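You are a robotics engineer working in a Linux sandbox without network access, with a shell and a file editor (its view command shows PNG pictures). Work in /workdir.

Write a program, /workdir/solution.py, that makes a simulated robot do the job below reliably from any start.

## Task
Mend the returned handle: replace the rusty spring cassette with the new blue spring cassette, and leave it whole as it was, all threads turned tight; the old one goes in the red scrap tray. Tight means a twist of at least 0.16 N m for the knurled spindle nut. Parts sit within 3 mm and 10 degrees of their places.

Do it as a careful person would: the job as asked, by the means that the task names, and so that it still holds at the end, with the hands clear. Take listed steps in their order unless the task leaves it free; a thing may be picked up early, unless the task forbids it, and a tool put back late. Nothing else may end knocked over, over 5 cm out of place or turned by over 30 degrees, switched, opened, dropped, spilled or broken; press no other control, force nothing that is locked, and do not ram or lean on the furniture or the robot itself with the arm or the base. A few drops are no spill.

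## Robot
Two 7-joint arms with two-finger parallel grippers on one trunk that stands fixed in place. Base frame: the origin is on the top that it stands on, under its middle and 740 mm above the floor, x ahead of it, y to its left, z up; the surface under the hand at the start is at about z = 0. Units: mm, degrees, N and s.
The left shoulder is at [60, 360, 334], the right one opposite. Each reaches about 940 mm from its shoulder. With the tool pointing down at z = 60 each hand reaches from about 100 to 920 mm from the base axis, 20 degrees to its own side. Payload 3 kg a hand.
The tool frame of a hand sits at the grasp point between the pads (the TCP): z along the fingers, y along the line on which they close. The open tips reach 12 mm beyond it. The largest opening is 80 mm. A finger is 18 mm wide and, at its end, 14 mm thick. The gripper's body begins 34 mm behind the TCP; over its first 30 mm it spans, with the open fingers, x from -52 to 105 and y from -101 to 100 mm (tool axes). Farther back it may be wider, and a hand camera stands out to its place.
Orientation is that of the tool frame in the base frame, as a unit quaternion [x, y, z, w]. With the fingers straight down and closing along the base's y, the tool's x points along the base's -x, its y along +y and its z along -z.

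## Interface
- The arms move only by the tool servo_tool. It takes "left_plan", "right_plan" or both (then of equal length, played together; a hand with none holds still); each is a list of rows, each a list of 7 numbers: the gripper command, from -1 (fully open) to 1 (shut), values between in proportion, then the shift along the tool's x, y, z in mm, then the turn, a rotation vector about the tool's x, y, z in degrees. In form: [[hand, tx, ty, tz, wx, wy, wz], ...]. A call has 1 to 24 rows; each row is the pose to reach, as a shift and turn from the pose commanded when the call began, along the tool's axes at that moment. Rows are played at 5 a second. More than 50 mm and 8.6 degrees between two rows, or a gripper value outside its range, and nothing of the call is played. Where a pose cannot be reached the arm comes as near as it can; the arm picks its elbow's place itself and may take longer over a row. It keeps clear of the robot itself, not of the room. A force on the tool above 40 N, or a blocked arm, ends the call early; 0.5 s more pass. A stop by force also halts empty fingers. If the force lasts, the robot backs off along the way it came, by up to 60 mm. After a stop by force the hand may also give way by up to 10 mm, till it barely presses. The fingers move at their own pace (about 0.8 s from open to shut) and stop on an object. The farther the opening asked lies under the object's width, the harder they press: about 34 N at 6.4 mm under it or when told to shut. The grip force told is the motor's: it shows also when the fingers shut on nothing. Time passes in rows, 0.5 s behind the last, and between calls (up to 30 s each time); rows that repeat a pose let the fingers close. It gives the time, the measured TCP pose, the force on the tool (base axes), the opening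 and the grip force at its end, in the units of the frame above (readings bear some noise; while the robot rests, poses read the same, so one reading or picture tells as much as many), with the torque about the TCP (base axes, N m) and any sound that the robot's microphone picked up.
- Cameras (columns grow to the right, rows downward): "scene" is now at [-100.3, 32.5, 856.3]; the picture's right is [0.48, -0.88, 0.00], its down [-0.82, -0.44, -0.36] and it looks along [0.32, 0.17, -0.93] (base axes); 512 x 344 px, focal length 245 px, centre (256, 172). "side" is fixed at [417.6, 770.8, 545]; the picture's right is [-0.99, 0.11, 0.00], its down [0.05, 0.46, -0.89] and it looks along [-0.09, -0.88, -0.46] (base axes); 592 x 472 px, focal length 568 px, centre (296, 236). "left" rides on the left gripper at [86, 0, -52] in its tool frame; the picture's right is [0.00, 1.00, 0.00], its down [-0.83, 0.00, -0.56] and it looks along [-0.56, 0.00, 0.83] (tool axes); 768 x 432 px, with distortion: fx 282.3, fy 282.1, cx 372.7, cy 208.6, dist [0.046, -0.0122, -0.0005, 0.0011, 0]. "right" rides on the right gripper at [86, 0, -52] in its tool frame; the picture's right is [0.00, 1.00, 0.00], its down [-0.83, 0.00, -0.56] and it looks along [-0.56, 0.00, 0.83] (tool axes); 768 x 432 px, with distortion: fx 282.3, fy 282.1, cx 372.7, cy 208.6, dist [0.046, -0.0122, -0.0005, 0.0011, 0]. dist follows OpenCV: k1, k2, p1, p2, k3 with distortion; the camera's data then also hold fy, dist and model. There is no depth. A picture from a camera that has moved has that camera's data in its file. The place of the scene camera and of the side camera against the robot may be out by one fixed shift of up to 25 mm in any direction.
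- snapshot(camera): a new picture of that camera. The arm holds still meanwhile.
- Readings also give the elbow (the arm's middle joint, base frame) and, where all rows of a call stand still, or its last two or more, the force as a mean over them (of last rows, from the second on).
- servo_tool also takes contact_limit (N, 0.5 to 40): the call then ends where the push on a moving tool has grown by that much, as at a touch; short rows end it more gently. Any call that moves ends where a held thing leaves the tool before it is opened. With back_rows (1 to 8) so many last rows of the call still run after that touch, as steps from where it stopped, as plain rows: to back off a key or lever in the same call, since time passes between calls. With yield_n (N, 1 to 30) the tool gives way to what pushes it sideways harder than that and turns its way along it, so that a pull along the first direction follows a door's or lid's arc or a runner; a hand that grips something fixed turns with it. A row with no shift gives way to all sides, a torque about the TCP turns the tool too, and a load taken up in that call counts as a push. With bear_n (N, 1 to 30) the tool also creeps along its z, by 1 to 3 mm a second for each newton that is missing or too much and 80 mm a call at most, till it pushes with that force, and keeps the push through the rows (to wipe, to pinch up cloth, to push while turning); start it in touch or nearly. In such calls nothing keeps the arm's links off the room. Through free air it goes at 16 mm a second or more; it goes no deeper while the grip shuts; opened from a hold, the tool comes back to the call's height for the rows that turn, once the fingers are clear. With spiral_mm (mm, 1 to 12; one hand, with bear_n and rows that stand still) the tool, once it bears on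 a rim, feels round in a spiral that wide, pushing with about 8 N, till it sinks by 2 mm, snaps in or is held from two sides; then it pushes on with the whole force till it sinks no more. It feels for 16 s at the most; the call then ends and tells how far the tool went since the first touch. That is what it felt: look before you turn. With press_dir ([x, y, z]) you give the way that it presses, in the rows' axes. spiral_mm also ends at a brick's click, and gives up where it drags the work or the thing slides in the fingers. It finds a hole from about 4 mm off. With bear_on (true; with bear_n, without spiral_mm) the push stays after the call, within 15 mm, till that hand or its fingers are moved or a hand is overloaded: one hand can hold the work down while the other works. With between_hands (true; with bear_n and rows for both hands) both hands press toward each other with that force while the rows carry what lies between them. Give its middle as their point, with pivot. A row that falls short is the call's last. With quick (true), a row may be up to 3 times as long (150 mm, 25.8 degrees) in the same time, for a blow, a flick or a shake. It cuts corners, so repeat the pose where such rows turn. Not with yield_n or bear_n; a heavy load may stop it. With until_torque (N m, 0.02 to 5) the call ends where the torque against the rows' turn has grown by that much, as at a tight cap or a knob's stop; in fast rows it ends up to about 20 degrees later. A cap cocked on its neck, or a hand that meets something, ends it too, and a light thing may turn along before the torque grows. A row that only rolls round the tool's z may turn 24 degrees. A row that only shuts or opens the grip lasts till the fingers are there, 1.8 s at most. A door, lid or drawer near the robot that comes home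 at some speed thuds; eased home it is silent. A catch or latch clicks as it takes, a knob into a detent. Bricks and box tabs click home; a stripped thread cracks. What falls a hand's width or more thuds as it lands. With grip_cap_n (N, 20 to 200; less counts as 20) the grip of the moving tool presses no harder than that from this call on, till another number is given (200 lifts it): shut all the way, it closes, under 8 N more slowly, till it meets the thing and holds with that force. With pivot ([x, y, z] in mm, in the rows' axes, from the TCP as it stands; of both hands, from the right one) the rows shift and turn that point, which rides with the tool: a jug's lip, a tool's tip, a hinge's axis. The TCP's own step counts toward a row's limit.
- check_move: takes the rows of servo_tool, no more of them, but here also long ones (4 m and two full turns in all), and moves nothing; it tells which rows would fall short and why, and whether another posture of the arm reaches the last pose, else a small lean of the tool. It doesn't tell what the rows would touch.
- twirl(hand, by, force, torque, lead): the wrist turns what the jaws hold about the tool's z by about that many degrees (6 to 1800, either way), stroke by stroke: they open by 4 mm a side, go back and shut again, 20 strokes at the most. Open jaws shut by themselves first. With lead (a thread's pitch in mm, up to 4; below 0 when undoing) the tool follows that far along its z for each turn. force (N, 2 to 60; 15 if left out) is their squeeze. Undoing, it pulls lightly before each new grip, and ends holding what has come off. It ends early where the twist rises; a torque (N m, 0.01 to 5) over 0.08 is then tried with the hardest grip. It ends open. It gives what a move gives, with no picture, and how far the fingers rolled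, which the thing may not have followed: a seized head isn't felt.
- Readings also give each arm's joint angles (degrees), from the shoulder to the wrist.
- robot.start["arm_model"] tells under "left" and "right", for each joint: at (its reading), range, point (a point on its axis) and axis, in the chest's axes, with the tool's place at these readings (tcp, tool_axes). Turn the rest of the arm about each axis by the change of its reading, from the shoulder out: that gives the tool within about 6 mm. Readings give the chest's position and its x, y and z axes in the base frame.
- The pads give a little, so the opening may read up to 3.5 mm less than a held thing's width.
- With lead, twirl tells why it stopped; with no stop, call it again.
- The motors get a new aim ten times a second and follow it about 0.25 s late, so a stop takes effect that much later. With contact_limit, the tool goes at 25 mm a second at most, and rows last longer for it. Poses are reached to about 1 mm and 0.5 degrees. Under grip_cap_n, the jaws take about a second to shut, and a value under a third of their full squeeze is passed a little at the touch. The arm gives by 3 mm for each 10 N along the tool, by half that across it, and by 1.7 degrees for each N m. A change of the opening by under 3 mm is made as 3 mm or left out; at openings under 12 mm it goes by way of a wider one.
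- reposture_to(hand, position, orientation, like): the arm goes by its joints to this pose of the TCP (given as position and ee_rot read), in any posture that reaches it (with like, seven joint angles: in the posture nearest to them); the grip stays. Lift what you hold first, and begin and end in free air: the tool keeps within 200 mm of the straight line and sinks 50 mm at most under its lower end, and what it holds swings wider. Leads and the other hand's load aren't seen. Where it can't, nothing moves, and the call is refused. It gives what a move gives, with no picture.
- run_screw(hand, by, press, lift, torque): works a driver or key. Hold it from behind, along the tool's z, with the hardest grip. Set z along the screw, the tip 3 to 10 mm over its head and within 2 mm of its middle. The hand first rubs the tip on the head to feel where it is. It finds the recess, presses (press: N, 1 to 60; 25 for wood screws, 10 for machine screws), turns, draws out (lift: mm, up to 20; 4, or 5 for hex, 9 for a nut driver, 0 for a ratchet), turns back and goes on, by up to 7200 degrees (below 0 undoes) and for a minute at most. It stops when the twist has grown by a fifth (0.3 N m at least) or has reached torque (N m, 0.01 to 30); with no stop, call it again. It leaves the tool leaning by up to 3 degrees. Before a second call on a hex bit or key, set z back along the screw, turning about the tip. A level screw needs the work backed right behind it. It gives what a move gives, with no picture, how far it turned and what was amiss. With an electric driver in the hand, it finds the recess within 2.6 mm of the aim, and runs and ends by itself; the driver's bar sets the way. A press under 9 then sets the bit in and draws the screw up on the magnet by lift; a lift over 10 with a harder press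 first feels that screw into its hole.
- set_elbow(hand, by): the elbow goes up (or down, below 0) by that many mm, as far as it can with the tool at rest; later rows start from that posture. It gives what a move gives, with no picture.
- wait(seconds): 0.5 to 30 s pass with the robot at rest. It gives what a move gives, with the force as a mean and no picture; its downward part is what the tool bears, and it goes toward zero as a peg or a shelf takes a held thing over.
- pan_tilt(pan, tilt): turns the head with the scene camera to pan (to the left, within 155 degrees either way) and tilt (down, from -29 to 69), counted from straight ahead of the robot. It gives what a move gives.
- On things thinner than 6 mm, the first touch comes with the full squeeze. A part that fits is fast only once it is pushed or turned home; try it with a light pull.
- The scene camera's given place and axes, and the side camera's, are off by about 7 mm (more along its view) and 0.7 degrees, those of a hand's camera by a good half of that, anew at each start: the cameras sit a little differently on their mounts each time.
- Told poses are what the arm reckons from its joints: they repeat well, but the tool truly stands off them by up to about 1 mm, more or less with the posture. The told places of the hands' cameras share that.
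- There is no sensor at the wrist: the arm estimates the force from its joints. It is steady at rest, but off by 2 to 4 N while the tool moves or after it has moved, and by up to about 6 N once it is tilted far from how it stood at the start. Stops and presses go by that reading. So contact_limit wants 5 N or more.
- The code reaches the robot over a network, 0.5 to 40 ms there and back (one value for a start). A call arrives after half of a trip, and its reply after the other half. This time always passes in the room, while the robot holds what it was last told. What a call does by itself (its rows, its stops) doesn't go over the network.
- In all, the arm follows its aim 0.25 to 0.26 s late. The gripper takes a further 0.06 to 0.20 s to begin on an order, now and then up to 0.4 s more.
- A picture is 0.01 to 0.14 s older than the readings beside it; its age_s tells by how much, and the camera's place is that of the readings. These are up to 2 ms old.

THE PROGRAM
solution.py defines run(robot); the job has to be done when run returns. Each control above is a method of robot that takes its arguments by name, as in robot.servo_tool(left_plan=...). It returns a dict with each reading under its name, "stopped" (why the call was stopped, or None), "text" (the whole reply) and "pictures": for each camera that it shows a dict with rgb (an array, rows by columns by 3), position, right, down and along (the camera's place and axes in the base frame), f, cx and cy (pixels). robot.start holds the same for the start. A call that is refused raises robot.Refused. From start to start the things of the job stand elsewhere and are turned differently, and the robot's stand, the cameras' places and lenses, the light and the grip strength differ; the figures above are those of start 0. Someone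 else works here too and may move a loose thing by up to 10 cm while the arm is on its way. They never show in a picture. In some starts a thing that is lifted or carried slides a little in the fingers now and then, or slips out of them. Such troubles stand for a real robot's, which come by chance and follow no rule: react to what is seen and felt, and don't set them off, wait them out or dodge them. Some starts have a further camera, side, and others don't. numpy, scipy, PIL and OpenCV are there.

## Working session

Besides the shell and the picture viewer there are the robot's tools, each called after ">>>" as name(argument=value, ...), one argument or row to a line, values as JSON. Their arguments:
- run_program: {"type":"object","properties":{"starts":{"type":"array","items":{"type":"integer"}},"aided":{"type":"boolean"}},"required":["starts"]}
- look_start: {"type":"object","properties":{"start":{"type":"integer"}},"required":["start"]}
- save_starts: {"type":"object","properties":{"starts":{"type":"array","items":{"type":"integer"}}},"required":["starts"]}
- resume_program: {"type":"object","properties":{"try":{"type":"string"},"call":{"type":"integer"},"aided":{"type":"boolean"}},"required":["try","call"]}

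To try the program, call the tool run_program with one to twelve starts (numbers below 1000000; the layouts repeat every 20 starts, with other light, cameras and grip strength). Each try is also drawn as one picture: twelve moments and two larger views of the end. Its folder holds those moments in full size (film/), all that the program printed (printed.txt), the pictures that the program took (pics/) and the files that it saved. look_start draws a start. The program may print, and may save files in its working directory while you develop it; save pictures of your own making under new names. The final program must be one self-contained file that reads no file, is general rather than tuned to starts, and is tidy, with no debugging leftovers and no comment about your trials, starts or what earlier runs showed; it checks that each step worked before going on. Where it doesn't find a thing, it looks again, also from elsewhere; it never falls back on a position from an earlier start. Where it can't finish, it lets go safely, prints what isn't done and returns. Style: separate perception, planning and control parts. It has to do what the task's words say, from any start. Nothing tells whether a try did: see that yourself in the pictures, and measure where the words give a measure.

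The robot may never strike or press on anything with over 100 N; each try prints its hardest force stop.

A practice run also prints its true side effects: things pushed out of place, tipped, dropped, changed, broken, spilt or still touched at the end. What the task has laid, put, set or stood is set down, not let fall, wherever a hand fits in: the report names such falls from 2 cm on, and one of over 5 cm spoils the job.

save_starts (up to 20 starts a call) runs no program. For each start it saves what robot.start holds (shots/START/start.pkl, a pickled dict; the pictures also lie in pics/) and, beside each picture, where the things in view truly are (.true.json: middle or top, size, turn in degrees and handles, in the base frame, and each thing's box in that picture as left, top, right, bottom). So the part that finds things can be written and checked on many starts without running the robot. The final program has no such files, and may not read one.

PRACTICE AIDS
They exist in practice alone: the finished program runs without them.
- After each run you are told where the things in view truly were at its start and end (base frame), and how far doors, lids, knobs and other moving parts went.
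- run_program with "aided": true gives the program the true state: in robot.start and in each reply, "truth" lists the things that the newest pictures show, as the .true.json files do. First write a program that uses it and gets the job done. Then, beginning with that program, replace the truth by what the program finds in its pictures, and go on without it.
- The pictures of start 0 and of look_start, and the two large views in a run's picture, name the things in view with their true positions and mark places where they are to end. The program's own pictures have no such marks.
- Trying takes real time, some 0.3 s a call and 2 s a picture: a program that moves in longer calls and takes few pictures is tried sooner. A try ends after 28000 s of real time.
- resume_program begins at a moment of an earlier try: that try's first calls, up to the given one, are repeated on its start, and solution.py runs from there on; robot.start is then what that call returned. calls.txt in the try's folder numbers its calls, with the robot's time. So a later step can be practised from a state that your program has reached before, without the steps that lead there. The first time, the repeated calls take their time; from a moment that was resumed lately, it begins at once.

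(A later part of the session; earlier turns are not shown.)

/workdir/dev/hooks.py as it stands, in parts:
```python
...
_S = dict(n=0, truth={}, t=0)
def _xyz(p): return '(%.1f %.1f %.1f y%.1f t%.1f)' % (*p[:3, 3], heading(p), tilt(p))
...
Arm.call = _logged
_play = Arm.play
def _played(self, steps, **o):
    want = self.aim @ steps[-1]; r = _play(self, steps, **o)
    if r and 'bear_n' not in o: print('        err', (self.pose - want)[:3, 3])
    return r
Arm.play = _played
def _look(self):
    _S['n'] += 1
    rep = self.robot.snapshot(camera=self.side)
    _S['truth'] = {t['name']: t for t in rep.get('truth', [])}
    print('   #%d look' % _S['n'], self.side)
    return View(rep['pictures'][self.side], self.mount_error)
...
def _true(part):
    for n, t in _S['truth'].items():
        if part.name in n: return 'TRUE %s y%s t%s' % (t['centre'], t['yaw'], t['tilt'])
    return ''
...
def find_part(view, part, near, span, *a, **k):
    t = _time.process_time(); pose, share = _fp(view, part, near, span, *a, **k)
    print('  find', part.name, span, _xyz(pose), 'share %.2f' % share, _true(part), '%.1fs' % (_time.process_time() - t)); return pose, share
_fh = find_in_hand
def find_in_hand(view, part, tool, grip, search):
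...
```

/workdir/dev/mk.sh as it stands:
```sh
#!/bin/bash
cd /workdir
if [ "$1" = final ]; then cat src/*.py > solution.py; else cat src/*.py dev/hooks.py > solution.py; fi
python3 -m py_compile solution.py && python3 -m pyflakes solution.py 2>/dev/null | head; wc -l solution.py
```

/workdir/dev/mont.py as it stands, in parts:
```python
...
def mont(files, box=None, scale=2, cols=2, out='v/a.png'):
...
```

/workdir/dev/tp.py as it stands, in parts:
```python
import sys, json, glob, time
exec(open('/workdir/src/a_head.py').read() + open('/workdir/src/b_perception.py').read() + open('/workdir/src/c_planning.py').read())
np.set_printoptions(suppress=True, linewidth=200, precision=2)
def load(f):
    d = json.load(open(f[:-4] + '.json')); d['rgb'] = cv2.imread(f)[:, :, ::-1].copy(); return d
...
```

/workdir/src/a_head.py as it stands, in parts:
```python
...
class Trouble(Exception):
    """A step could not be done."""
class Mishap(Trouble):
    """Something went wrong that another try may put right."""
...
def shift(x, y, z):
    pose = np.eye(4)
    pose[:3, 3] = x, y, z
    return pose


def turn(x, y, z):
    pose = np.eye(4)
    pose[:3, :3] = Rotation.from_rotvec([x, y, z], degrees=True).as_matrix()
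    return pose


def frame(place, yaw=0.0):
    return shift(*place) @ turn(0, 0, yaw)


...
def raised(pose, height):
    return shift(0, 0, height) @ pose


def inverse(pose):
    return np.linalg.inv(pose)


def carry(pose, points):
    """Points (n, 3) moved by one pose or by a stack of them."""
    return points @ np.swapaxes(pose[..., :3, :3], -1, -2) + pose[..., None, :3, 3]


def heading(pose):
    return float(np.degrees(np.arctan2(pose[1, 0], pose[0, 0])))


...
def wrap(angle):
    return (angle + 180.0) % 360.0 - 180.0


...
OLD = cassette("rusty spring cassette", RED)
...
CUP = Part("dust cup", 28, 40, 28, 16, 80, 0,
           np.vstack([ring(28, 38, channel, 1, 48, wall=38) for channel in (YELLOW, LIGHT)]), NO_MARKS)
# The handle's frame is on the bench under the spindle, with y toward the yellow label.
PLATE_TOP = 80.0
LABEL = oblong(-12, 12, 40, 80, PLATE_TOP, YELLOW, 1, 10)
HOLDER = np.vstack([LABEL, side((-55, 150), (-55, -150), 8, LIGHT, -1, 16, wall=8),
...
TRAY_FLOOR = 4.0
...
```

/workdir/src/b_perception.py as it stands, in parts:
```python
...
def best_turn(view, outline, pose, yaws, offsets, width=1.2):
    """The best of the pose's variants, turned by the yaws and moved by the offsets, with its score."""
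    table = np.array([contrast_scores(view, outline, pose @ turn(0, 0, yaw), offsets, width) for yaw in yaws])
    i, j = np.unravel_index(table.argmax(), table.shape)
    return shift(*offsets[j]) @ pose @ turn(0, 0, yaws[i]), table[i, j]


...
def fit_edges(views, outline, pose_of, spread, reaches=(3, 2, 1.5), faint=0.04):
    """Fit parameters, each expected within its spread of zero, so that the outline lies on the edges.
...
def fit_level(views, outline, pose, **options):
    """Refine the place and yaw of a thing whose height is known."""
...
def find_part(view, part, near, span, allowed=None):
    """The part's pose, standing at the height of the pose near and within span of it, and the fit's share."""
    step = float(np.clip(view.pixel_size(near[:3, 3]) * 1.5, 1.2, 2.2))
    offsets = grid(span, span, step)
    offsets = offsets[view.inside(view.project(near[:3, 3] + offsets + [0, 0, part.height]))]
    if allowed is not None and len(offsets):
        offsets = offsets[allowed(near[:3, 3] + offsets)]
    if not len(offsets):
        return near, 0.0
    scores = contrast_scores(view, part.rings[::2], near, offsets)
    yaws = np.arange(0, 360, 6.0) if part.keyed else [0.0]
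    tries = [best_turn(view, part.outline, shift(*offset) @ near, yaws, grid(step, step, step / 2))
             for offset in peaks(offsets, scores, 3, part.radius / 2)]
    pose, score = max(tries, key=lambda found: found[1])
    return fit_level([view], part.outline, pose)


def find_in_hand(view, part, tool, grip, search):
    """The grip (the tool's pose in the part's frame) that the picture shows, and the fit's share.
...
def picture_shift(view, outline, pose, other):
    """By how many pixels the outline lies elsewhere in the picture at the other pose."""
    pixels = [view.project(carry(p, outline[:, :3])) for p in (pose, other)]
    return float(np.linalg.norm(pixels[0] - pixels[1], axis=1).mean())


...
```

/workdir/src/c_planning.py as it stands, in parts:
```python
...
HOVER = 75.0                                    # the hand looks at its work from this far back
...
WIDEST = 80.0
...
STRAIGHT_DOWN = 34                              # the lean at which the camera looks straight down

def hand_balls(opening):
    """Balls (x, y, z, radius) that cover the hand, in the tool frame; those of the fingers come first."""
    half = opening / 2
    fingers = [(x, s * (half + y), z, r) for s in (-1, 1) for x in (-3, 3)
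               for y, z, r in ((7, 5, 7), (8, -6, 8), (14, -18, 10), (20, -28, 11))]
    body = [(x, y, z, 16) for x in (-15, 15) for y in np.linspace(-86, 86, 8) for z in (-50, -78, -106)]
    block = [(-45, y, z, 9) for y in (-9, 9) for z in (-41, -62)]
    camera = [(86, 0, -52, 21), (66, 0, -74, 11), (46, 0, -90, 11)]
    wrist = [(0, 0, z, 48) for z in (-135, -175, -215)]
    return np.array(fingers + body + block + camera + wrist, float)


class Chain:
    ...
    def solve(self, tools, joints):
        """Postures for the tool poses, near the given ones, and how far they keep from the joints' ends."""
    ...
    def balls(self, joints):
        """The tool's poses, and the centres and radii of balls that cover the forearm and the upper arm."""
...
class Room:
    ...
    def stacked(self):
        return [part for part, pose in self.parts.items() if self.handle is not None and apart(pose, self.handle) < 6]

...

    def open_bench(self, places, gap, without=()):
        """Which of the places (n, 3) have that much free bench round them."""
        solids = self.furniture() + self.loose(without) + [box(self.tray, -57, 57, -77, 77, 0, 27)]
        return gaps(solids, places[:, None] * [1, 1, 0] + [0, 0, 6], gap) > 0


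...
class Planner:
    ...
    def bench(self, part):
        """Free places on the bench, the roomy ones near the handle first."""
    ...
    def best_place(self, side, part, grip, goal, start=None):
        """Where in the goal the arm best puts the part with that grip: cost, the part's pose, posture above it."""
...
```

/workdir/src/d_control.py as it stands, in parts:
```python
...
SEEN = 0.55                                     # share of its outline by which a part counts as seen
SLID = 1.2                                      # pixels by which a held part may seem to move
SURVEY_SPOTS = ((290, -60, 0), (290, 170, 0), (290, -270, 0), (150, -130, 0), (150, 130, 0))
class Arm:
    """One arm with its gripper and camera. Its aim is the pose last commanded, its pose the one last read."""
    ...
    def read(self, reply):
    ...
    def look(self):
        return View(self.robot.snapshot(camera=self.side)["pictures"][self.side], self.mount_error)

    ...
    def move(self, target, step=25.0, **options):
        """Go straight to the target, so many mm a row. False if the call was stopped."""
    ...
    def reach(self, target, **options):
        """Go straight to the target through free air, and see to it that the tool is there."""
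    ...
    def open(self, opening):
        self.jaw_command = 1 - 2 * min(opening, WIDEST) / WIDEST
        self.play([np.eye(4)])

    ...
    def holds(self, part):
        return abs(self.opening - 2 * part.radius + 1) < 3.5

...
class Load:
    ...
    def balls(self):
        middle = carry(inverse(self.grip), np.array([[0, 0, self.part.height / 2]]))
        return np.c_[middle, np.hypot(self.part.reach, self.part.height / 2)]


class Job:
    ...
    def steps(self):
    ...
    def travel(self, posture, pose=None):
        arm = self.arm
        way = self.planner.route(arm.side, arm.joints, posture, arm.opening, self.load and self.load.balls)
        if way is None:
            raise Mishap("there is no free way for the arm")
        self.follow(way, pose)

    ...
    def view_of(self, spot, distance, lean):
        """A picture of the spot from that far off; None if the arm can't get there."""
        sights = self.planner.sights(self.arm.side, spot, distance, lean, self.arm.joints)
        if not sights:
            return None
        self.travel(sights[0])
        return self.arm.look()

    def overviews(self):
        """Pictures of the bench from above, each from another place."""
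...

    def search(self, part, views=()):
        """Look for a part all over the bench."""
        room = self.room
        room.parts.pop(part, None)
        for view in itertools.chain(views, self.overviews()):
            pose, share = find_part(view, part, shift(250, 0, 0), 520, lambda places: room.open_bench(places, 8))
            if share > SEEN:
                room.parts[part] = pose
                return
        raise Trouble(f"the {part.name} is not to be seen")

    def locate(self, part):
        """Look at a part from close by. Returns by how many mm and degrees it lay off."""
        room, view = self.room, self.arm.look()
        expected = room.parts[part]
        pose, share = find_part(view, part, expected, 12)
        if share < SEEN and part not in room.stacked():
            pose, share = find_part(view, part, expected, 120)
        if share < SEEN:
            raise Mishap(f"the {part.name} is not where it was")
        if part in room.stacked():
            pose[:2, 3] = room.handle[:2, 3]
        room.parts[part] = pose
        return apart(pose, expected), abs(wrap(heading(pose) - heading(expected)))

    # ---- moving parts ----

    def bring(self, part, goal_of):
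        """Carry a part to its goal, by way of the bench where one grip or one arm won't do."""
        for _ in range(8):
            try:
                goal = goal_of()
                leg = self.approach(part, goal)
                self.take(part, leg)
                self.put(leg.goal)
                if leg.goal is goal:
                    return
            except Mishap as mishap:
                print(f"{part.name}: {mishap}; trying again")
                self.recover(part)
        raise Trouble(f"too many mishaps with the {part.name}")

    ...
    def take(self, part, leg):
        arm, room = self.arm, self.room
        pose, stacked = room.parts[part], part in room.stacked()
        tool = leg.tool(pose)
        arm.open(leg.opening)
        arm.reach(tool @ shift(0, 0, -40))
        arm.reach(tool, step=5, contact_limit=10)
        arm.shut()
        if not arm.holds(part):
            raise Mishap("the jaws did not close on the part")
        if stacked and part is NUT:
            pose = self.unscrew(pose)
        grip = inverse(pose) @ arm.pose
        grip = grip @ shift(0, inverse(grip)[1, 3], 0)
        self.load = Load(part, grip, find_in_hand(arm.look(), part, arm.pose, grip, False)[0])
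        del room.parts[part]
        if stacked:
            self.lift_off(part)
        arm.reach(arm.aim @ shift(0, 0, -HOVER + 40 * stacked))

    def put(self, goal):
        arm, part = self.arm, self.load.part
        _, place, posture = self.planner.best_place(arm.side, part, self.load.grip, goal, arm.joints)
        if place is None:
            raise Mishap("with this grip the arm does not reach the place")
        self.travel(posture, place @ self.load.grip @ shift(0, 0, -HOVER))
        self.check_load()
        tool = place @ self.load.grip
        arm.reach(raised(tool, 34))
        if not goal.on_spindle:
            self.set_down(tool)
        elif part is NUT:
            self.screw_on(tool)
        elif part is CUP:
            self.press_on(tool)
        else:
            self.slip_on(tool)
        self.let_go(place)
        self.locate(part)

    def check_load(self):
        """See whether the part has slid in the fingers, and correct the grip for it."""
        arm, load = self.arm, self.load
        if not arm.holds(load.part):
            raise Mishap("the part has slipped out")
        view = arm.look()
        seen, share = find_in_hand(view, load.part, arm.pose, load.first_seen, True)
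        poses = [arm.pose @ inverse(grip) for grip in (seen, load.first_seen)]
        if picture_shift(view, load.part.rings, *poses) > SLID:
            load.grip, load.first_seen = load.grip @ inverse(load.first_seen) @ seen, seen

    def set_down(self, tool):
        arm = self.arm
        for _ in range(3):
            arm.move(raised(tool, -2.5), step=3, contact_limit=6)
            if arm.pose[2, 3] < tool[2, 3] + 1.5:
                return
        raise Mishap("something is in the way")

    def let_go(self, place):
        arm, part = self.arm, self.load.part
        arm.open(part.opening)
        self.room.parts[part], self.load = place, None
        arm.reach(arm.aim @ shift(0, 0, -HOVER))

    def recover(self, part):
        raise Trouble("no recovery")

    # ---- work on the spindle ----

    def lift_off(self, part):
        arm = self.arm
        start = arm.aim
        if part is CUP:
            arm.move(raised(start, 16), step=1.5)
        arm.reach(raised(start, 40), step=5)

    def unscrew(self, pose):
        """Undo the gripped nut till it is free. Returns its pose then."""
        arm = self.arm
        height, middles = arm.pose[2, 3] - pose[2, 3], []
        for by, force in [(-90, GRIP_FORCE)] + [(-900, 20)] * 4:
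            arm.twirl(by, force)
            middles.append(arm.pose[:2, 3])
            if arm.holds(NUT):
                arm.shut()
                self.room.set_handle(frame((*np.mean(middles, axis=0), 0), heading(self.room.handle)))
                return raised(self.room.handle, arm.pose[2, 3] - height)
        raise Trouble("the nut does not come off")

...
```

```bash
cd /workdir && grep -n "inhand\|calibrate\|find_" runs/015_start[12]/printed.txt | cut -c1-220; ls runs/015_start1/pics/*left.png runs/015_start2/pics/*left.png; cat dev/mont.py; grep -h "err" runs/015_start*/printed.txt | tr -d '[]' | awk '{a+=$2*$2;b+=$3*$3;c+=$4*$4;n++} END{print sqrt(a/n),sqrt(b/n),sqrt(c/n),n}'
```

```text
runs/015_start1/printed.txt:7:  find_handle (299.2 -20.9 0.0 y0.3 t0.0)
runs/015_start1/printed.txt:8:  find_tray (288.9 255.9 0.0 y0.1 t0.0)
runs/015_start1/printed.txt:11:  find_leaflet (445.2 19.0 0.0 y10.3 t0.0)
runs/015_start1/printed.txt:27:  calibrate 5 [ 2.88  1.83  5.71  0.41 -0.06 -0.02] (299.2 -20.9 0.0 y0.3 t0.0) -> (299.6 -19.4 0.0 y0.0 t0.0) share 0.84
runs/015_start1/printed.txt:42:  inhand dust cup (301.2 -19.9 80.2 y-2.3 t2.3) d_tool [-1.55  0.31 -0.18] rot [-0.01 -2.33  0.24] px 3.20 share 0.39 TRUE [300.0, -20.0, 100.0] y-90.0 t0
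runs/015_start1/printed.txt:52:  inhand dust cup (141.3 -79.7 75.6 y-0.5 t2.5) d_tool [ 0.37  0.11 -0.43] rot [ 0.   -0.12 -0.52] px 1.30 share 0.47 TRUE [140.0, -80.0, 95.0] y-88.0 t0
runs/015_start1/printed.txt:86:  inhand spindle nut (299.9 -18.9 111.7 y-0.1 t0.6) d_tool [-0.48  0.49 -0.33] rot [ 0.35 -0.5  -0.13] px 2.35 share 0.15 TRUE [300.0, -19.0, 119.0] y-10.0 t1
runs/015_start1/printed.txt:93:  inhand spindle nut (297.8 38.6 158.3 y-120.0 t1.2) d_tool [ 4.93 -0.92 -3.4 ] rot [-0.95  1.35 -0.09] px 4.24 share 0.62 TRUE [299.0, 34.0, 162.0] y-130.0 t1
runs/015_start2/printed.txt:7:  find_handle (251.7 -17.7 0.0 y-0.1 t0.0)
runs/015_start2/printed.txt:8:  find_tray (243.2 255.3 0.0 y-0.3 t0.0)
runs/015_start2/printed.txt:11:  find_leaflet (346.7 -84.1 0.0 y-10.1 t0.0)
runs/015_start2/printed.txt:29:  calibrate 5 [-1.27 -2.11 -4.15 -0.14 -0.41 -0.06] (251.7 -17.7 0.0 y-0.1 t0.0) -> (249.3 -20.5 0.0 y-0.0 t0.0) share 0.84
runs/015_start2/printed.txt:45:  inhand dust cup (250.3 -20.3 80.0 y-2.6 t2.7) d_tool [-1.04  0.17  0.05] rot [-0.   -2.7  -0.37] px 3.38 share 0.44 TRUE [250.0, -20.0, 100.0] y-90.0 t0
runs/015_start2/printed.txt:55:  inhand dust cup (140.1 -79.9 75.5 y0.0 t1.2) d_tool [ 0.91 -0.23 -0.27] rot [0.   1.58 0.43] px 2.08 share 0.57 TRUE [141.0, -79.0, 95.0] y-88.0 t0
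runs/015_start1/pics/000_left.png
runs/015_start1/pics/017_left.png
runs/015_start1/pics/019_left.png
runs/015_start1/pics/022_left.png
runs/015_start1/pics/024_left.png
runs/015_start1/pics/027_left.png
runs/015_start1/pics/030_left.png
runs/015_start1/pics/036_left.png
runs/015_start1/pics/043_left.png
runs/015_start1/pics/049_left.png
runs/015_start1/pics/051_left.png
runs/015_start1/pics/053_left.png
runs/015_start1/pics/068_left.png
runs/015_start1/pics/072_left.png
runs/015_start2/pics/000_left.png
runs/015_start2/pics/017_left.png
runs/015_start2/pics/019_left.png
runs/015_start2/pics/023_left.png
runs/015_start2/pics/026_left.png
runs/015_start2/pics/029_left.png
runs/015_start2/pics/033_left.png
runs/015_start2/pics/039_left.png
runs/015_start2/pics/047_left.png
runs/015_start2/pics/053_left.png
runs/015_start2/pics/055_left.png
runs/015_start2/pics/057_left.png
runs/015_start2/pics/059_left.png
runs/015_start2/pics/061_left.png
runs/015_start2/pics/064_left.png
runs/015_start2/pics/066_left.png
import sys
from PIL import Image
def mont(files, box=None, scale=2, cols=2, out='v/a.png'):
    ims=[Image.open(f).convert('RGB') for f in files]
    if box: ims=[i.crop(box) for i in ims]
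    ims=[i.resize((int(i.width*scale),int(i.height*scale)),Image.LANCZOS) for i in ims]
    w=max(i.width for i in ims); h=max(i.height for i in ims)
    W=Image.new('RGB',(w*cols,h*((len(ims)+cols-1)//cols)))
    for k,i in enumerate(ims): W.paste(i,((k%cols)*w,(k//cols)*h))
    W.save('/workdir/'+out)
0.297734 0.255212 0.240426 42
```

```bash
cd /workdir && python3 -c "
import sys; sys.path.insert(0,'dev')
from mont import mont
a='runs/015_start1/pics/%03d_left.png'; b='runs/015_start2/pics/%03d_left.png'; c='runs/014_start1/pics/%03d_left.png'
mont([a%36,a%43,b%39,b%47,a%68,a%72,c%72,c%77],box=(225,170,525,432),scale=1.6,cols=4)"
```

```text
(no output)
```

View /workdir/v/a.png

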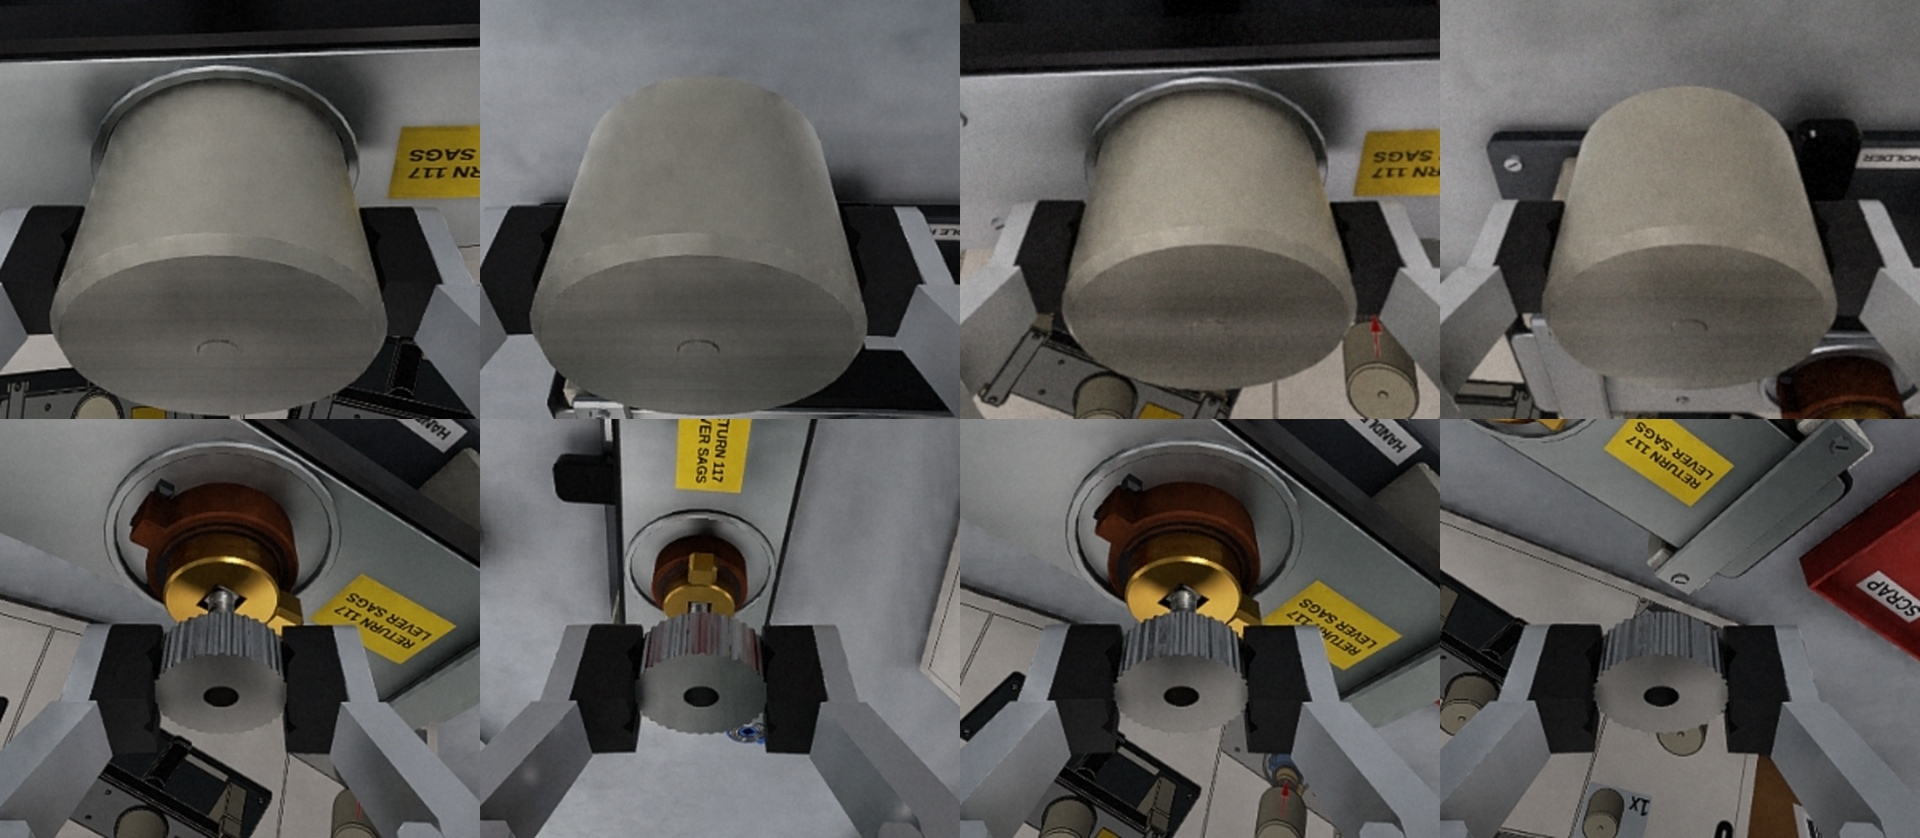

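```bash
cd /workdir && python3 - <<'EOF'
p='/workdir/src/b_perception.py'; s=open(p).read()
s=s.replace('''    pose, score = max(tries, key=lambda found: found[1])
    return fit_level([view], part.outline, pose)


def find_in_hand''','''    pose, share = fit_level([view], part.outline, max(tries, key=lambda found: found[1])[0])
    return (pose if part.keyed else frame(pose[:3, 3], heading(near))), share


def find_on_spindle(view, part, handle):
    """The part's pose on the spindle, at its seat or caught higher up, and the fit's share."""
    heights = np.outer(np.arange(-3, 113 - part.seat), [0, 0, 1])
    yaws = np.arange(0, 360, 5.0) if part.keyed else [0.0]
    pose, _ = best_turn(view, part.outline, raised(handle, part.seat), yaws, heights)
    values, share = fit_edges([view], part.outline, lambda v: shift(*v[:3]) @ pose @ turn(0, 0, v[3]), (0.4, 0.4, 5, 10))
    return raised(pose, values[2]) @ turn(0, 0, values[3] * part.keyed), share


def find_in_hand''')
open(p,'w').write(s)

p='/workdir/src/c_planning.py'; s=open(p).read()
s=s.replace('''    def open_bench(self''','''    def ground(self, places):
        """The height of what a part would lie on at each of the places (n, 3)."""
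        heights = np.where(self.open_bench(places, 2, list(self.parts)), 0.0, np.nan)
        for pose, half, height in ((self.tray, (45, 65), TRAY_FLOOR), (self.handle, (55, 150), HOLDER_FOOT),
                                   (self.handle, (34, 120), PLATE_TOP)):
            heights[(np.abs(carry(inverse(pose), places)[:, :2]) < half).all(1)] = height
        return heights

    def open_bench(self''')
s=s.replace('''def hand_balls(opening):''','''def part_balls(part):
    """Balls (x, y, z, radius) that cover a part, in its frame."""
    size = min(part.height / 2, 7.0)
    angles = np.radians(np.arange(0, 360, 30))
    rim = (part.radius - size + 2) * np.c_[np.cos(angles), np.sin(angles)]
    return np.array([(x, y, z, size) for x, y in [*rim, (0, 0), (part.reach - size, 0)] for z in (size, part.height - size)])


def hand_balls(opening):''')
open(p,'w').write(s)

p='/workdir/src/a_head.py'; s=open(p).read()
s=s.replace('''PLATE_TOP = 80.0
''','''HOLDER_FOOT = 8.0
PLATE_TOP = 80.0
STUD_TOP = 110.0
''')
open(p,'w').write(s)

p='/workdir/src/d_control.py'; s=open(p).read()
s=s.replace('''        middle = carry(inverse(self.grip), np.array([[0, 0, self.part.height / 2]]))
        return np.c_[middle, np.hypot(self.part.reach, self.part.height / 2)]
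''','''        balls = part_balls(self.part)
        return np.c_[carry(inverse(self.grip), balls[:, :3]), balls[:, 3]]
''')
a=s.index("    def search(self, part, views=()):"); b=s.index("    # ---- moving parts ----")
s=s[:a]+'''    def search(self, part, views=()):
        """Look for a part all over the bench: in the given pictures first, then from one place after the other."""
        room = self.room
        room.parts.pop(part, None)
        for view in itertools.chain(views, self.overviews()):
            tries = [find_part(view, part, shift(250, 0, level), 520, lambda places: room.ground(places) == level)
                     for level in (0, TRAY_FLOOR, HOLDER_FOOT, PLATE_TOP)]
            pose, share = max(tries + [find_on_spindle(view, part, room.handle)], key=lambda found: found[1])
            if share > SEEN:
                room.parts[part] = pose
                return
        raise Trouble(f"the {part.name} is not to be seen")

    def locate(self, part):
        """Look at a part from close by. Returns by how many mm and degrees it lay off."""
        room, view = self.room, self.arm.look()
        expected = room.parts[part]
        if part in room.stacked():
            pose, share = find_on_spindle(view, part, room.handle)
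            if pose[2, 3] < part.seat + SEATED:
                pose[2, 3] = part.seat
        else:
            pose, share = find_part(view, part, expected, 12)
            if share < SEEN:
                pose, share = find_part(view, part, expected, 120)
        if share < SEEN - 0.15 * (part is CUP):
            raise Mishap("it is not seen where it should be")
        room.parts[part] = pose
        return np.linalg.norm((pose - expected)[:3, 3]), abs(wrap(heading(pose) - heading(expected)))

'''+s[b:]
s=s.replace('''        for _ in range(8):
            try:
                goal = goal_of()
''','''        upset = False
        for _ in range(10):
            try:
                if upset:
                    self.recover(part)
                upset, goal = False, goal_of()
''')
s=s.replace('''                self.recover(part)
        raise Trouble(f"too many''','''                upset = True
        raise Trouble(f"too many''')
a=s.index("        if stacked:\n            self.lift_off(part)"); b=s.index("        if not goal.on_spindle:")
s=s[:a]+'''        if stacked and part is CUP:
            arm.move(raised(arm.aim, 16), step=1.5)
        self.lift()

    def lift(self):
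        """Raise the hand till what it holds is clear of the stud, or well off the bench."""
        arm = self.arm
        underside = arm.pose @ inverse(self.load.grip)
        if underside[2, 3] > PLATE_TOP - 5:
            arm.reach(raised(arm.aim, max(0, CARRY_HEIGHT - underside[2, 3])), step=6)
        else:
            arm.reach(arm.aim @ shift(0, 0, -45))

    def put(self, goal):
        arm, part = self.arm, self.load.part
        _, place, posture = self.planner.best_place(arm.side, part, self.load.grip, goal, arm.joints)
        if place is None:
            raise Mishap("with this grip the arm does not reach the place")
        tool = place @ self.load.grip
        above = raised(tool, min(45, CARRY_HEIGHT - place[2, 3]))
        self.travel(self.room.chains[arm.side].solve(above[None], posture[None])[0][0], above)
        self.check_load()
'''+s[b:]
s=s.replace('''        self.let_go(place)
        self.locate(part)
''','''        self.let_go(place)
        if part is not OLD:
            self.locate(part)
        else:
            self.arm.look()
        if goal.on_spindle and self.room.parts[part][2, 3] > part.seat:
            raise Mishap("it does not sit down on its seat")
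''')
s=s.replace('''        if picture_shift(view, load.part.rings, *poses) > SLID:
            load.grip, load.first_seen = load.grip @ inverse(load.first_seen) @ seen, seen
''','')
s=s.replace('''            if arm.pose[2, 3] < tool[2, 3] + 1.5:
                return
        raise Mishap("something is in the way")''','''            if arm.pose[2, 3] < tool[2, 3] + 2:
                return
        if arm.pose[2, 3] > tool[2, 3] + 8:
            raise Mishap("something is in the way")''')
s=s.replace('''    def recover(self, part):
        raise Trouble("no recovery")
''','''    def recover(self, part):
        """Get to where the part lies at a known place and the hand is empty."""
        arm, room = self.arm, self.room
        if self.load and arm.holds(part):
            self.lift()
            self.put(self.planner.bench(part))
            return
        if part in room.parts:
            arm.open(max(arm.opening, part.opening))
            arm.reach(arm.aim @ shift(0, 0, -HOVER))
        spot = room.parts.pop(part, arm.pose)[:3, 3] * [1, 1, 0]
        self.load = None
        arm.open(WIDEST)
        views = (self.view_of(spot, distance, lean) for distance, lean in ((280, STRAIGHT_DOWN), (290, 10)))
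        self.search(part, filter(None, views))
''')
a=s.index("    def lift_off(self, part):"); b=s.index("    def unscrew(")
s=s[:a]+s[b:]
s=s.replace('''SLID = 1.2 ''','''SEATED = 2.0                                    # a part that looks this near to its seat is on it
CARRY_HEIGHT = STUD_TOP + 15
SLID = 1.2 ''')
open(p,'w').write(s)

p='/workdir/dev/hooks.py'; s=open(p).read()
s=s.replace('''_fh = find_in_hand''','''_fs = find_on_spindle
def find_on_spindle(view, part, handle):
    pose, share = _fs(view, part, handle)
    print('  spindle', part.name, _xyz(pose), 'dz %.1f' % (pose[2, 3] - part.seat), 'share %.2f' % share, _true(part)); return pose, share
_fh = find_in_hand''')
s=s.replace('''_play = Arm.play
def _played(self, steps, **o):
    want = self.aim @ steps[-1]; r = _play(self, steps, **o)
    if r and 'bear_n' not in o: print('        err', (self.pose - want)[:3, 3])
    return r
Arm.play = _played
''','')
s=s.replace("print('   #%d look' % _S['n'], self.side)","print('   #%d look' % _S['n'], self.side, {n[:4]: (t['centre'], t['yaw'], t['tilt']) for n, t in _S['truth'].items() if n.split()[-1] in ('cassette', 'cam', 'nut', 'cup') and abs(t['tilt']) > 2} or '')")
s=s.replace("[:260]","[:260].replace('the force on the tool changed by as much as was asked; the commanded pose now lies on the row\\'s line, as far along as the tool got', 'TOUCH')")
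s+='''_run = run
def run(robot):
    import sys, io
    class Tee(io.StringIO):
        pass
    try: _run(robot)
    finally: print('.' * 1500)
'''
open(p,'w').write(s)
EOF
dev/mk.sh
```

```text
1430 solution.py
```

>>> run_program(
  starts=[1,2,3,4,7,8],
  aided=true,
)

```text
start 1: the program ran to its end; ended at 645 s after 203 calls; force stops 0; side effects: none; picture: runs/016_start1/film.png
truly, at the start (base frame, mm): blue spring cassette middle [358.0, -275.0, 7.0], turned -49.0 degrees; dust cup middle [300.0, -20.0, 100.0], turned -90.0 degrees; red scrap tray top [290.0, 260.0, 4.0], turned -90.0 degrees; returns carton middle [620.0, 410.0, 65.0], turned -88.0 degrees; handle leaflet middle [539.0, 37.0, 133.0], turned -80.0 degrees; foam block middle [870.0, 340.0, 130.0]; test bin middle [620.0, -500.0, 38.0], turned -93.0 degrees; red scrap tray middle [290.0, 260.0, 13.0], turned -90.0 degrees
truly, at the end (base frame, mm): blue spring cassette middle [300.0, -23.0, 87.0], turned -90.0 degrees; dust cup middle [300.0, -20.0, 100.0], turned -60.0 degrees; rusty spring cassette middle [305.0, 256.0, 11.0], turned 0.0 degrees; red scrap tray top [290.0, 260.0, 4.0], turned -90.0 degrees
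6 0.1 0.9] op55.9/40 stopped in row 23 (left hand): TOUCH 
   #195 636s l servo10 {'bear_n': 30} (299.9 -20.0 107.6 y30.3 t0.4) q f[-4.3 10.5 30. ] op55.9/40 heard: snap 
   #196 636s l servo1  (299.9 -20.0 107.6 y30.3 t0.4) q f[-4.2 10.4 30. ] op55.9/39  
   #197 638s l servo1  (299.9 -19.9 107.6 y30.3 t0.4) q f[2.3 0.7 0.4] op76.0/0  
   #198 639s l servo4  (300.3 -18.9 172.3 y30.3 t0.5) q f[0.7 2.5 0.7] op76.0/0  
   #199 640s l servo1  (300.0 -20.0 182.8 y30.4 t0.1) q f[0.5 1.8 0.9] op76.0/0  
   #200 look left 
  spindle dust cup (300.0 -19.9 79.7 y0.2 t0.0) dz -0.3 share 0.62 TRUE [300.0, -20.0, 100.0] y-60.0 t0
Done: press on the dust cup
   #201 642s l repos  (471.6 195.5 253.2 y36.6 t0.6) q[25, -12, -4, 144, 0, 48, 58] f[1.  0.3 0.7] op76.0/0  dq 1
   #202 644s l repos  (470.8 463.0 322.4 y43.4 t0.6) q[-12, -21, -2, 142, 0, 58, 30] f[1.9 0.4 0.1] op76.0/0  dq 0
   #203 646s l repos  (310.4 660.1 388.0 y50.1 t0.3) q[-50, -30, 0, 140, 0, 70, 0] f[ 0.4 -0.3 -0.3] op76.0/0  dq 0
.........................................................................................................................................................................................................................................................................................................................................................................................................................................................................................................................................................................................................................................................................................................................................................................................................................................................................................................................................................................................................................................................................................................................................................................................................................................................................................................................................................................................................................................................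...................................................................................................

start 2: the program ran to its end; ended at 480 s after 187 calls; force stops 0; side effects: none; picture: runs/016_start2/film.png
truly, at the start (base frame, mm): blue spring cassette middle [184.0, -262.0, 7.0], turned -34.0 degrees; dust cup middle [250.0, -20.0, 100.0], turned -90.0 degrees; red scrap tray top [240.0, 260.0, 4.0], turned -90.0 degrees; returns carton middle [570.0, 410.0, 65.0], turned -88.0 degrees; foam block middle [820.0, 340.0, 130.0]; handle leaflet middle [440.0, -103.0, 133.0], turned -100.0 degrees; test bin middle [570.0, -500.0, 38.0], turned -93.0 degrees; red scrap tray middle [240.0, 260.0, 13.0], turned -90.0 degrees
truly, at the end (base frame, mm): blue spring cassette middle [184.0, -262.0, 7.0], turned -34.0 degrees; stop cam middle [250.0, -74.0, 85.0], turned -90.0 degrees; knurled spindle nut middle [249.0, 33.0, 86.0], turned -134.0 degrees; dust cup middle [141.0, -79.0, 20.0], turned -90.0 degrees; rusty spring cassette middle [247.0, 255.0, 11.0], turned 0.0 degrees; red scrap tray top [240.0, 260.0, 4.0], turned -90.0 degrees; handle leaflet middle [440.0, -103.0, 133.0], turned -100.0 degrees
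35, 76] f[2.2 0.6 1.4] op79.9/0  dq 1
   #186 look left 
  find blue spring cassette 520 (180.8 -261.2 0.0 y-34.2 t0.0) share 0.99 TRUE [184.0, -262.0, 7.0] y-34.0 t0 0.5s
  find blue spring cassette 520 (250.0 0.0 4.0 y0.0 t0.0) share 0.00 TRUE [184.0, -262.0, 7.0] y-34.0 t0 0.1s
  find blue spring cassette 520 (213.7 -83.1 8.0 y-136.6 t0.0) share 0.16 TRUE [184.0, -262.0, 7.0] y-34.0 t0 0.2s
  find blue spring cassette 520 (235.8 -140.7 80.0 y-144.0 t0.0) share 0.10 TRUE [184.0, -262.0, 7.0] y-34.0 t0 0.2s
  spindle blue spring cassette (249.9 -20.4 77.0 y0.3 t0.0) dz -3.0 share 0.00 TRUE [184.0, -262.0, 7.0] y-34.0 t0
  leg blue spring cassette ('left', '(185.0 -262.7 18.8 y-19.2 t30.0)', 'aside 0', 'relay', 'cost 5.0') 2.6s
blue spring cassette: reposture_to was refused: it found no way there; nothing moved; trying again
Stopped: too many mishaps with the blue spring cassette. Not done: fit the blue cassette; fit the stop cam; fit the nut and turn it tight; press on the dust cup.
.........................................................................................................................................................................................................................................................................................................................................................................................................................................................................................................................................................................................................................................................................................................................................................................................................................................................................................................................................................................................................................................................................................................................................................................................................................................................................................................................................................................................................................................................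...................................................................................................

start 3: the program ran to its end; ended at 686 s after 236 calls; force stops 0; side effects: none; picture: runs/016_start3/film.png
truly, at the start (base frame, mm): blue spring cassette middle [182.0, -86.0, 7.0], turned -166.0 degrees; dust cup middle [300.0, -70.0, 100.0], turned -90.0 degrees; red scrap tray top [290.0, 210.0, 4.0], turned -90.0 degrees; handle leaflet middle [487.0, -124.0, 133.0], turned -93.0 degrees; returns carton middle [620.0, 360.0, 65.0], turned -88.0 degrees; foam block middle [870.0, 290.0, 130.0]; test bin middle [620.0, -550.0, 38.0], turned -93.0 degrees; red scrap tray middle [290.0, 210.0, 13.0], turned -90.0 degrees
truly, at the end (base frame, mm): blue spring cassette middle [300.0, -73.0, 87.0], turned -90.0 degrees; dust cup middle [300.0, -70.0, 100.0], turned -180.0 degrees; rusty spring cassette middle [308.0, 213.0, 11.0], turned 1.0 degrees; red scrap tray top [290.0, 210.0, 4.0], turned -90.0 degrees
 stopped in row 24 (left hand): TOUCH 
   #228 675s l servo10 {'bear_n': 30} (299.8 -71.1 108.1 y-90.3 t0.4) q f[-3.8  5.9 29. ] op56.0/45 heard: snap 
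   #229 675s l servo1  (299.8 -71.2 108.1 y-90.2 t0.4) q f[-3.6  5.8 29.1] op56.0/44  
   #230 677s l servo1  (299.8 -71.0 108.0 y-90.2 t0.5) q f[ 0.9 -1.   2.3] op76.0/0  
   #231 678s l servo4  (299.5 -70.3 172.0 y-90.2 t0.5) q f[ 0.9 -1.3  1.5] op76.0/0  
   #232 679s l servo1  (299.3 -69.9 183.3 y-90.2 t0.3) q f[ 0.8 -1.6  1.1] op76.0/0  
   #233 look left 
  spindle dust cup (300.1 -70.0 80.6 y-0.3 t0.0) dz 0.6 share 0.67 TRUE [300.0, -70.0, 100.0] y-180.0 t0
Done: press on the dust cup
   #234 681s l repos  (491.5 169.8 258.1 y-43.4 t1.0) q[23, -7, 1, 139, -1, 48, -18] f[ 2.5 -1.7  1.7] op76.0/0  dq 2
   #235 683s l repos  (484.5 459.5 327.3 y3.4 t0.7) q[-14, -19, 1, 140, 0, 59, -9] f[ 2.1 -0.7  1.1] op76.0/0  dq 1
   #236 686s l repos  (310.9 658.8 388.4 y50.3 t0.1) q[-50, -30, 0, 140, 0, 70, 0] f[ 1.9 -1.2  1.6] op76.0/0  dq 0
............................................................................................................................................................................................................................................................................................................................................................................................................................................................................................................................................................................................................................................................................................................................................................................................................................................................................................................................................................................................................................................................................................................................................................................................................................................................................................................................................................................................................................................................................................................................................................

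start 4: the program ran to its end; ended at 756 s after 253 calls; force stops 0; side effects: none; picture: runs/016_start4/film.png
truly, at the start (base frame, mm): blue spring cassette middle [351.0, -225.0, 7.0], turned 161.0 degrees; dust cup middle [300.0, -20.0, 100.0], turned -90.0 degrees; red scrap tray top [290.0, 260.0, 4.0], turned -90.0 degrees; foam block middle [870.0, 340.0, 130.0]; returns carton middle [620.0, 410.0, 65.0], turned -88.0 degrees; test bin middle [620.0, -500.0, 38.0], turned -93.0 degrees; handle leaflet middle [537.0, -37.0, 133.0], turned -91.0 degrees; foam block middle [970.0, 340.0, 130.0]
truly, at the end (base frame, mm): blue spring cassette middle [300.0, -22.0, 87.0], turned -89.0 degrees; dust cup middle [300.0, -20.0, 100.0], turned -60.0 degrees; rusty spring cassette middle [299.0, 263.0, 11.0], turned -176.0 degrees; red scrap tray top [290.0, 260.0, 4.0], turned -90.0 degrees
08.9 y29.3 t0.5) q f[-1.1  2.4  6. ] op56.0/42  
   #245 747s l servo10 {'bear_n': 30} (300.7 -19.4 107.5 y29.3 t0.5) q f[-4.6 11.8 29.6] op56.0/42 heard: snap 
   #246 747s l servo1  (300.7 -19.4 107.5 y29.3 t0.3) q f[-5.8 11.3 30.4] op56.0/42  
   #247 749s l servo1  (300.7 -19.3 107.4 y29.3 t0.3) q f[ 0.8 -0.4 -0.1] op76.0/0  
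   #248 750s l servo4  (300.3 -19.4 172.2 y29.2 t0.3) q f[ 1.6  1.  -0.1] op76.0/0  
   #249 751s l servo1  (300.7 -18.7 181.8 y29.2 t0.3) q f[-0.4  0.4 -1. ] op76.0/0  
   #250 look left 
  spindle dust cup (300.2 -20.0 80.4 y-0.7 t0.0) dz 0.4 share 0.79 TRUE [300.0, -20.0, 100.0] y-60.0 t0
Done: press on the dust cup
   #251 753s l repos  (471.7 196.8 252.1 y36.4 t0.2) q[20, -12, 2, 144, 1, 47, 57] f[1.2 0.  1.8] op76.0/0  dq 1
   #252 754s l repos  (470.4 464.3 321.5 y43.0 t0.0) q[-14, -21, 0, 142, 0, 58, 29] f[ 0.2 -0.5 -1.2] op76.0/0  dq 0
   #253 756s l repos  (310.1 659.5 388.7 y49.7 t0.3) q[-50, -30, 0, 140, 0, 70, 0] f[ 0.5 -0.1  0.1] op76.0/0  dq 0
............................................................................................................................................................................................................................................................................................................................................................................................................................................................................................................................................................................................................................................................................................................................................................................................................................................................................................................................................................................................................................................................................................................................................................................................................................................................................................................................................................................................................................................................................................................................................................

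start 7: the program ran to its end; ended at 369 s after 127 calls; force stops 0; side effects: old cassette is still touched; picture: runs/016_start7/film.png
truly, at the start (base frame, mm): blue spring cassette middle [293.0, -276.0, 7.0], turned -120.0 degrees; dust cup middle [300.0, -20.0, 100.0], turned -90.0 degrees; red scrap tray top [290.0, 260.0, 4.0], turned -90.0 degrees; handle leaflet middle [520.0, 1.0, 133.0], turned -94.0 degrees; returns carton middle [620.0, 410.0, 65.0], turned -88.0 degrees; foam block middle [870.0, 340.0, 130.0]; red scrap tray middle [290.0, 260.0, 13.0], turned -90.0 degrees
truly, at the end (base frame, mm): blue spring cassette middle [293.0, -276.0, 7.0], turned -120.0 degrees; knurled spindle nut middle [299.0, 33.0, 86.0], turned -114.0 degrees; dust cup middle [141.0, -80.0, 20.0], turned -90.0 degrees; rusty spring cassette middle [422.0, 318.0, 141.0], turned -29.0 degrees; red scrap tray top [290.0, 260.0, 4.0], turned -90.0 degrees; red scrap tray middle [290.0, 260.0, 13.0], turned -90.0 degrees; returns carton middle [620.0, 410.0, 65.0], turned -88.0 degrees; handle leaflet middle [520.0, 1.0, 133.0], turned -94.0 degrees
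und no way there; nothing moved; trying again
   #120 365s r servo1  (421.3 319.0 149.8 y-29.4 t0.1) q f[ 1.2  0.4 -1.7] op36.9/34  
rusty spring cassette: reposture_to was refused: it found no way there; nothing moved; trying again
   #122 366s r servo1  (421.3 319.0 149.8 y-29.4 t0.1) q f[ 1.2  0.4 -1.7] op36.9/34  
rusty spring cassette: reposture_to was refused: it found no way there; nothing moved; trying again
   #124 367s r servo1  (421.3 319.0 149.8 y-29.4 t0.1) q f[ 1.2  0.4 -1.8] op36.9/34  
rusty spring cassette: reposture_to was refused: it found no way there; nothing moved; trying again
   #126 368s r servo1  (421.3 319.0 149.8 y-29.4 t0.1) q f[ 1.2  0.4 -1.8] op36.9/34  
rusty spring cassette: reposture_to was refused: it found no way there; nothing moved; trying again
Stopped: too many mishaps with the rusty spring cassette. Not done: put the rusty cassette in the scrap tray; fit the blue cassette; fit the stop cam; fit the nut and turn it tight; press on the dust cup.
.........................................................................................................................................................................................................................................................................................................................................................................................................................................................................................................................................................................................................................................................................................................................................................................................................................................................................................................................................................................................................................................................................................................................................................................................................................................................................................................................................................................................................................................................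...................................................................................................

start 8: the program ran to its end; ended at 717 s after 238 calls; force stops 0; side effects: none; picture: runs/016_start8/film.png
truly, at the start (base frame, mm): blue spring cassette middle [362.0, -179.0, 7.0], turned 12.0 degrees; dust cup middle [250.0, -70.0, 100.0], turned -90.0 degrees; red scrap tray top [240.0, 210.0, 4.0], turned -90.0 degrees; foam block middle [820.0, 290.0, 130.0]; test bin middle [570.0, -550.0, 38.0], turned -93.0 degrees; handle leaflet middle [561.0, -152.0, 133.0], turned -89.0 degrees; returns carton middle [570.0, 360.0, 65.0], turned -88.0 degrees; foam block middle [920.0, 290.0, 130.0]; open lock box middle [950.0, -30.0, 155.0], turned 90.0 degrees
truly, at the end (base frame, mm): blue spring cassette middle [250.0, -73.0, 87.0], turned -88.0 degrees; dust cup middle [250.0, -70.0, 100.0], turned -120.0 degrees; rusty spring cassette middle [247.0, 206.0, 11.0], turned 30.0 degrees; red scrap tray top [240.0, 210.0, 4.0], turned -90.0 degrees
 t0.2) q f[-0.9  1.2  5. ] op55.1/42  
   #230 707s l servo10 {'bear_n': 30} (250.6 -70.1 107.9 y-15.7 t0.2) q f[-3.5 11.6 28.6] op55.5/44 heard: snap 
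   #231 707s l servo1  (250.6 -70.1 107.9 y-15.7 t0.2) q f[-3.6 11.7 28.8] op55.5/43  
   #232 709s l servo1  (250.6 -70.1 107.9 y-15.7 t0.2) q f[-1.5  1.   1. ] op76.2/0  
   #233 710s l servo4  (249.6 -69.7 171.8 y-15.7 t0.2) q f[-2.   0.5  0.8] op76.2/0  
   #234 711s l servo1  (251.0 -70.3 182.9 y-15.7 t0.2) q f[-2.4  0.7 -1. ] op76.2/0  
   #235 look left 
  spindle dust cup (249.7 -69.8 79.7 y-0.6 t0.0) dz -0.3 share 0.77 TRUE [250.0, -70.0, 100.0] y-120.0 t0
Done: press on the dust cup
   #236 713s l repos  (466.2 148.6 255.9 y5.8 t0.6) q[30, -9, -3, 141, 0, 48, 33] f[-2.3 -0.8  1.1] op76.2/0  dq 0
   #237 715s l repos  (481.7 443.4 324.7 y28.0 t0.5) q[-10, -20, -2, 141, 0, 59, 17] f[-1.3 -0.5 -0.1] op76.2/0  dq 0
   #238 717s l repos  (310.6 659.1 388.1 y50.1 t0.3) q[-50, -30, 0, 140, 0, 70, 0] f[-2.5  0.3  0. ] op76.2/0  dq 0
............................................................................................................................................................................................................................................................................................................................................................................................................................................................................................................................................................................................................................................................................................................................................................................................................................................................................................................................................................................................................................................................................................................................................................................................................................................................................................................................................................................................................................................................................................................................................................
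```

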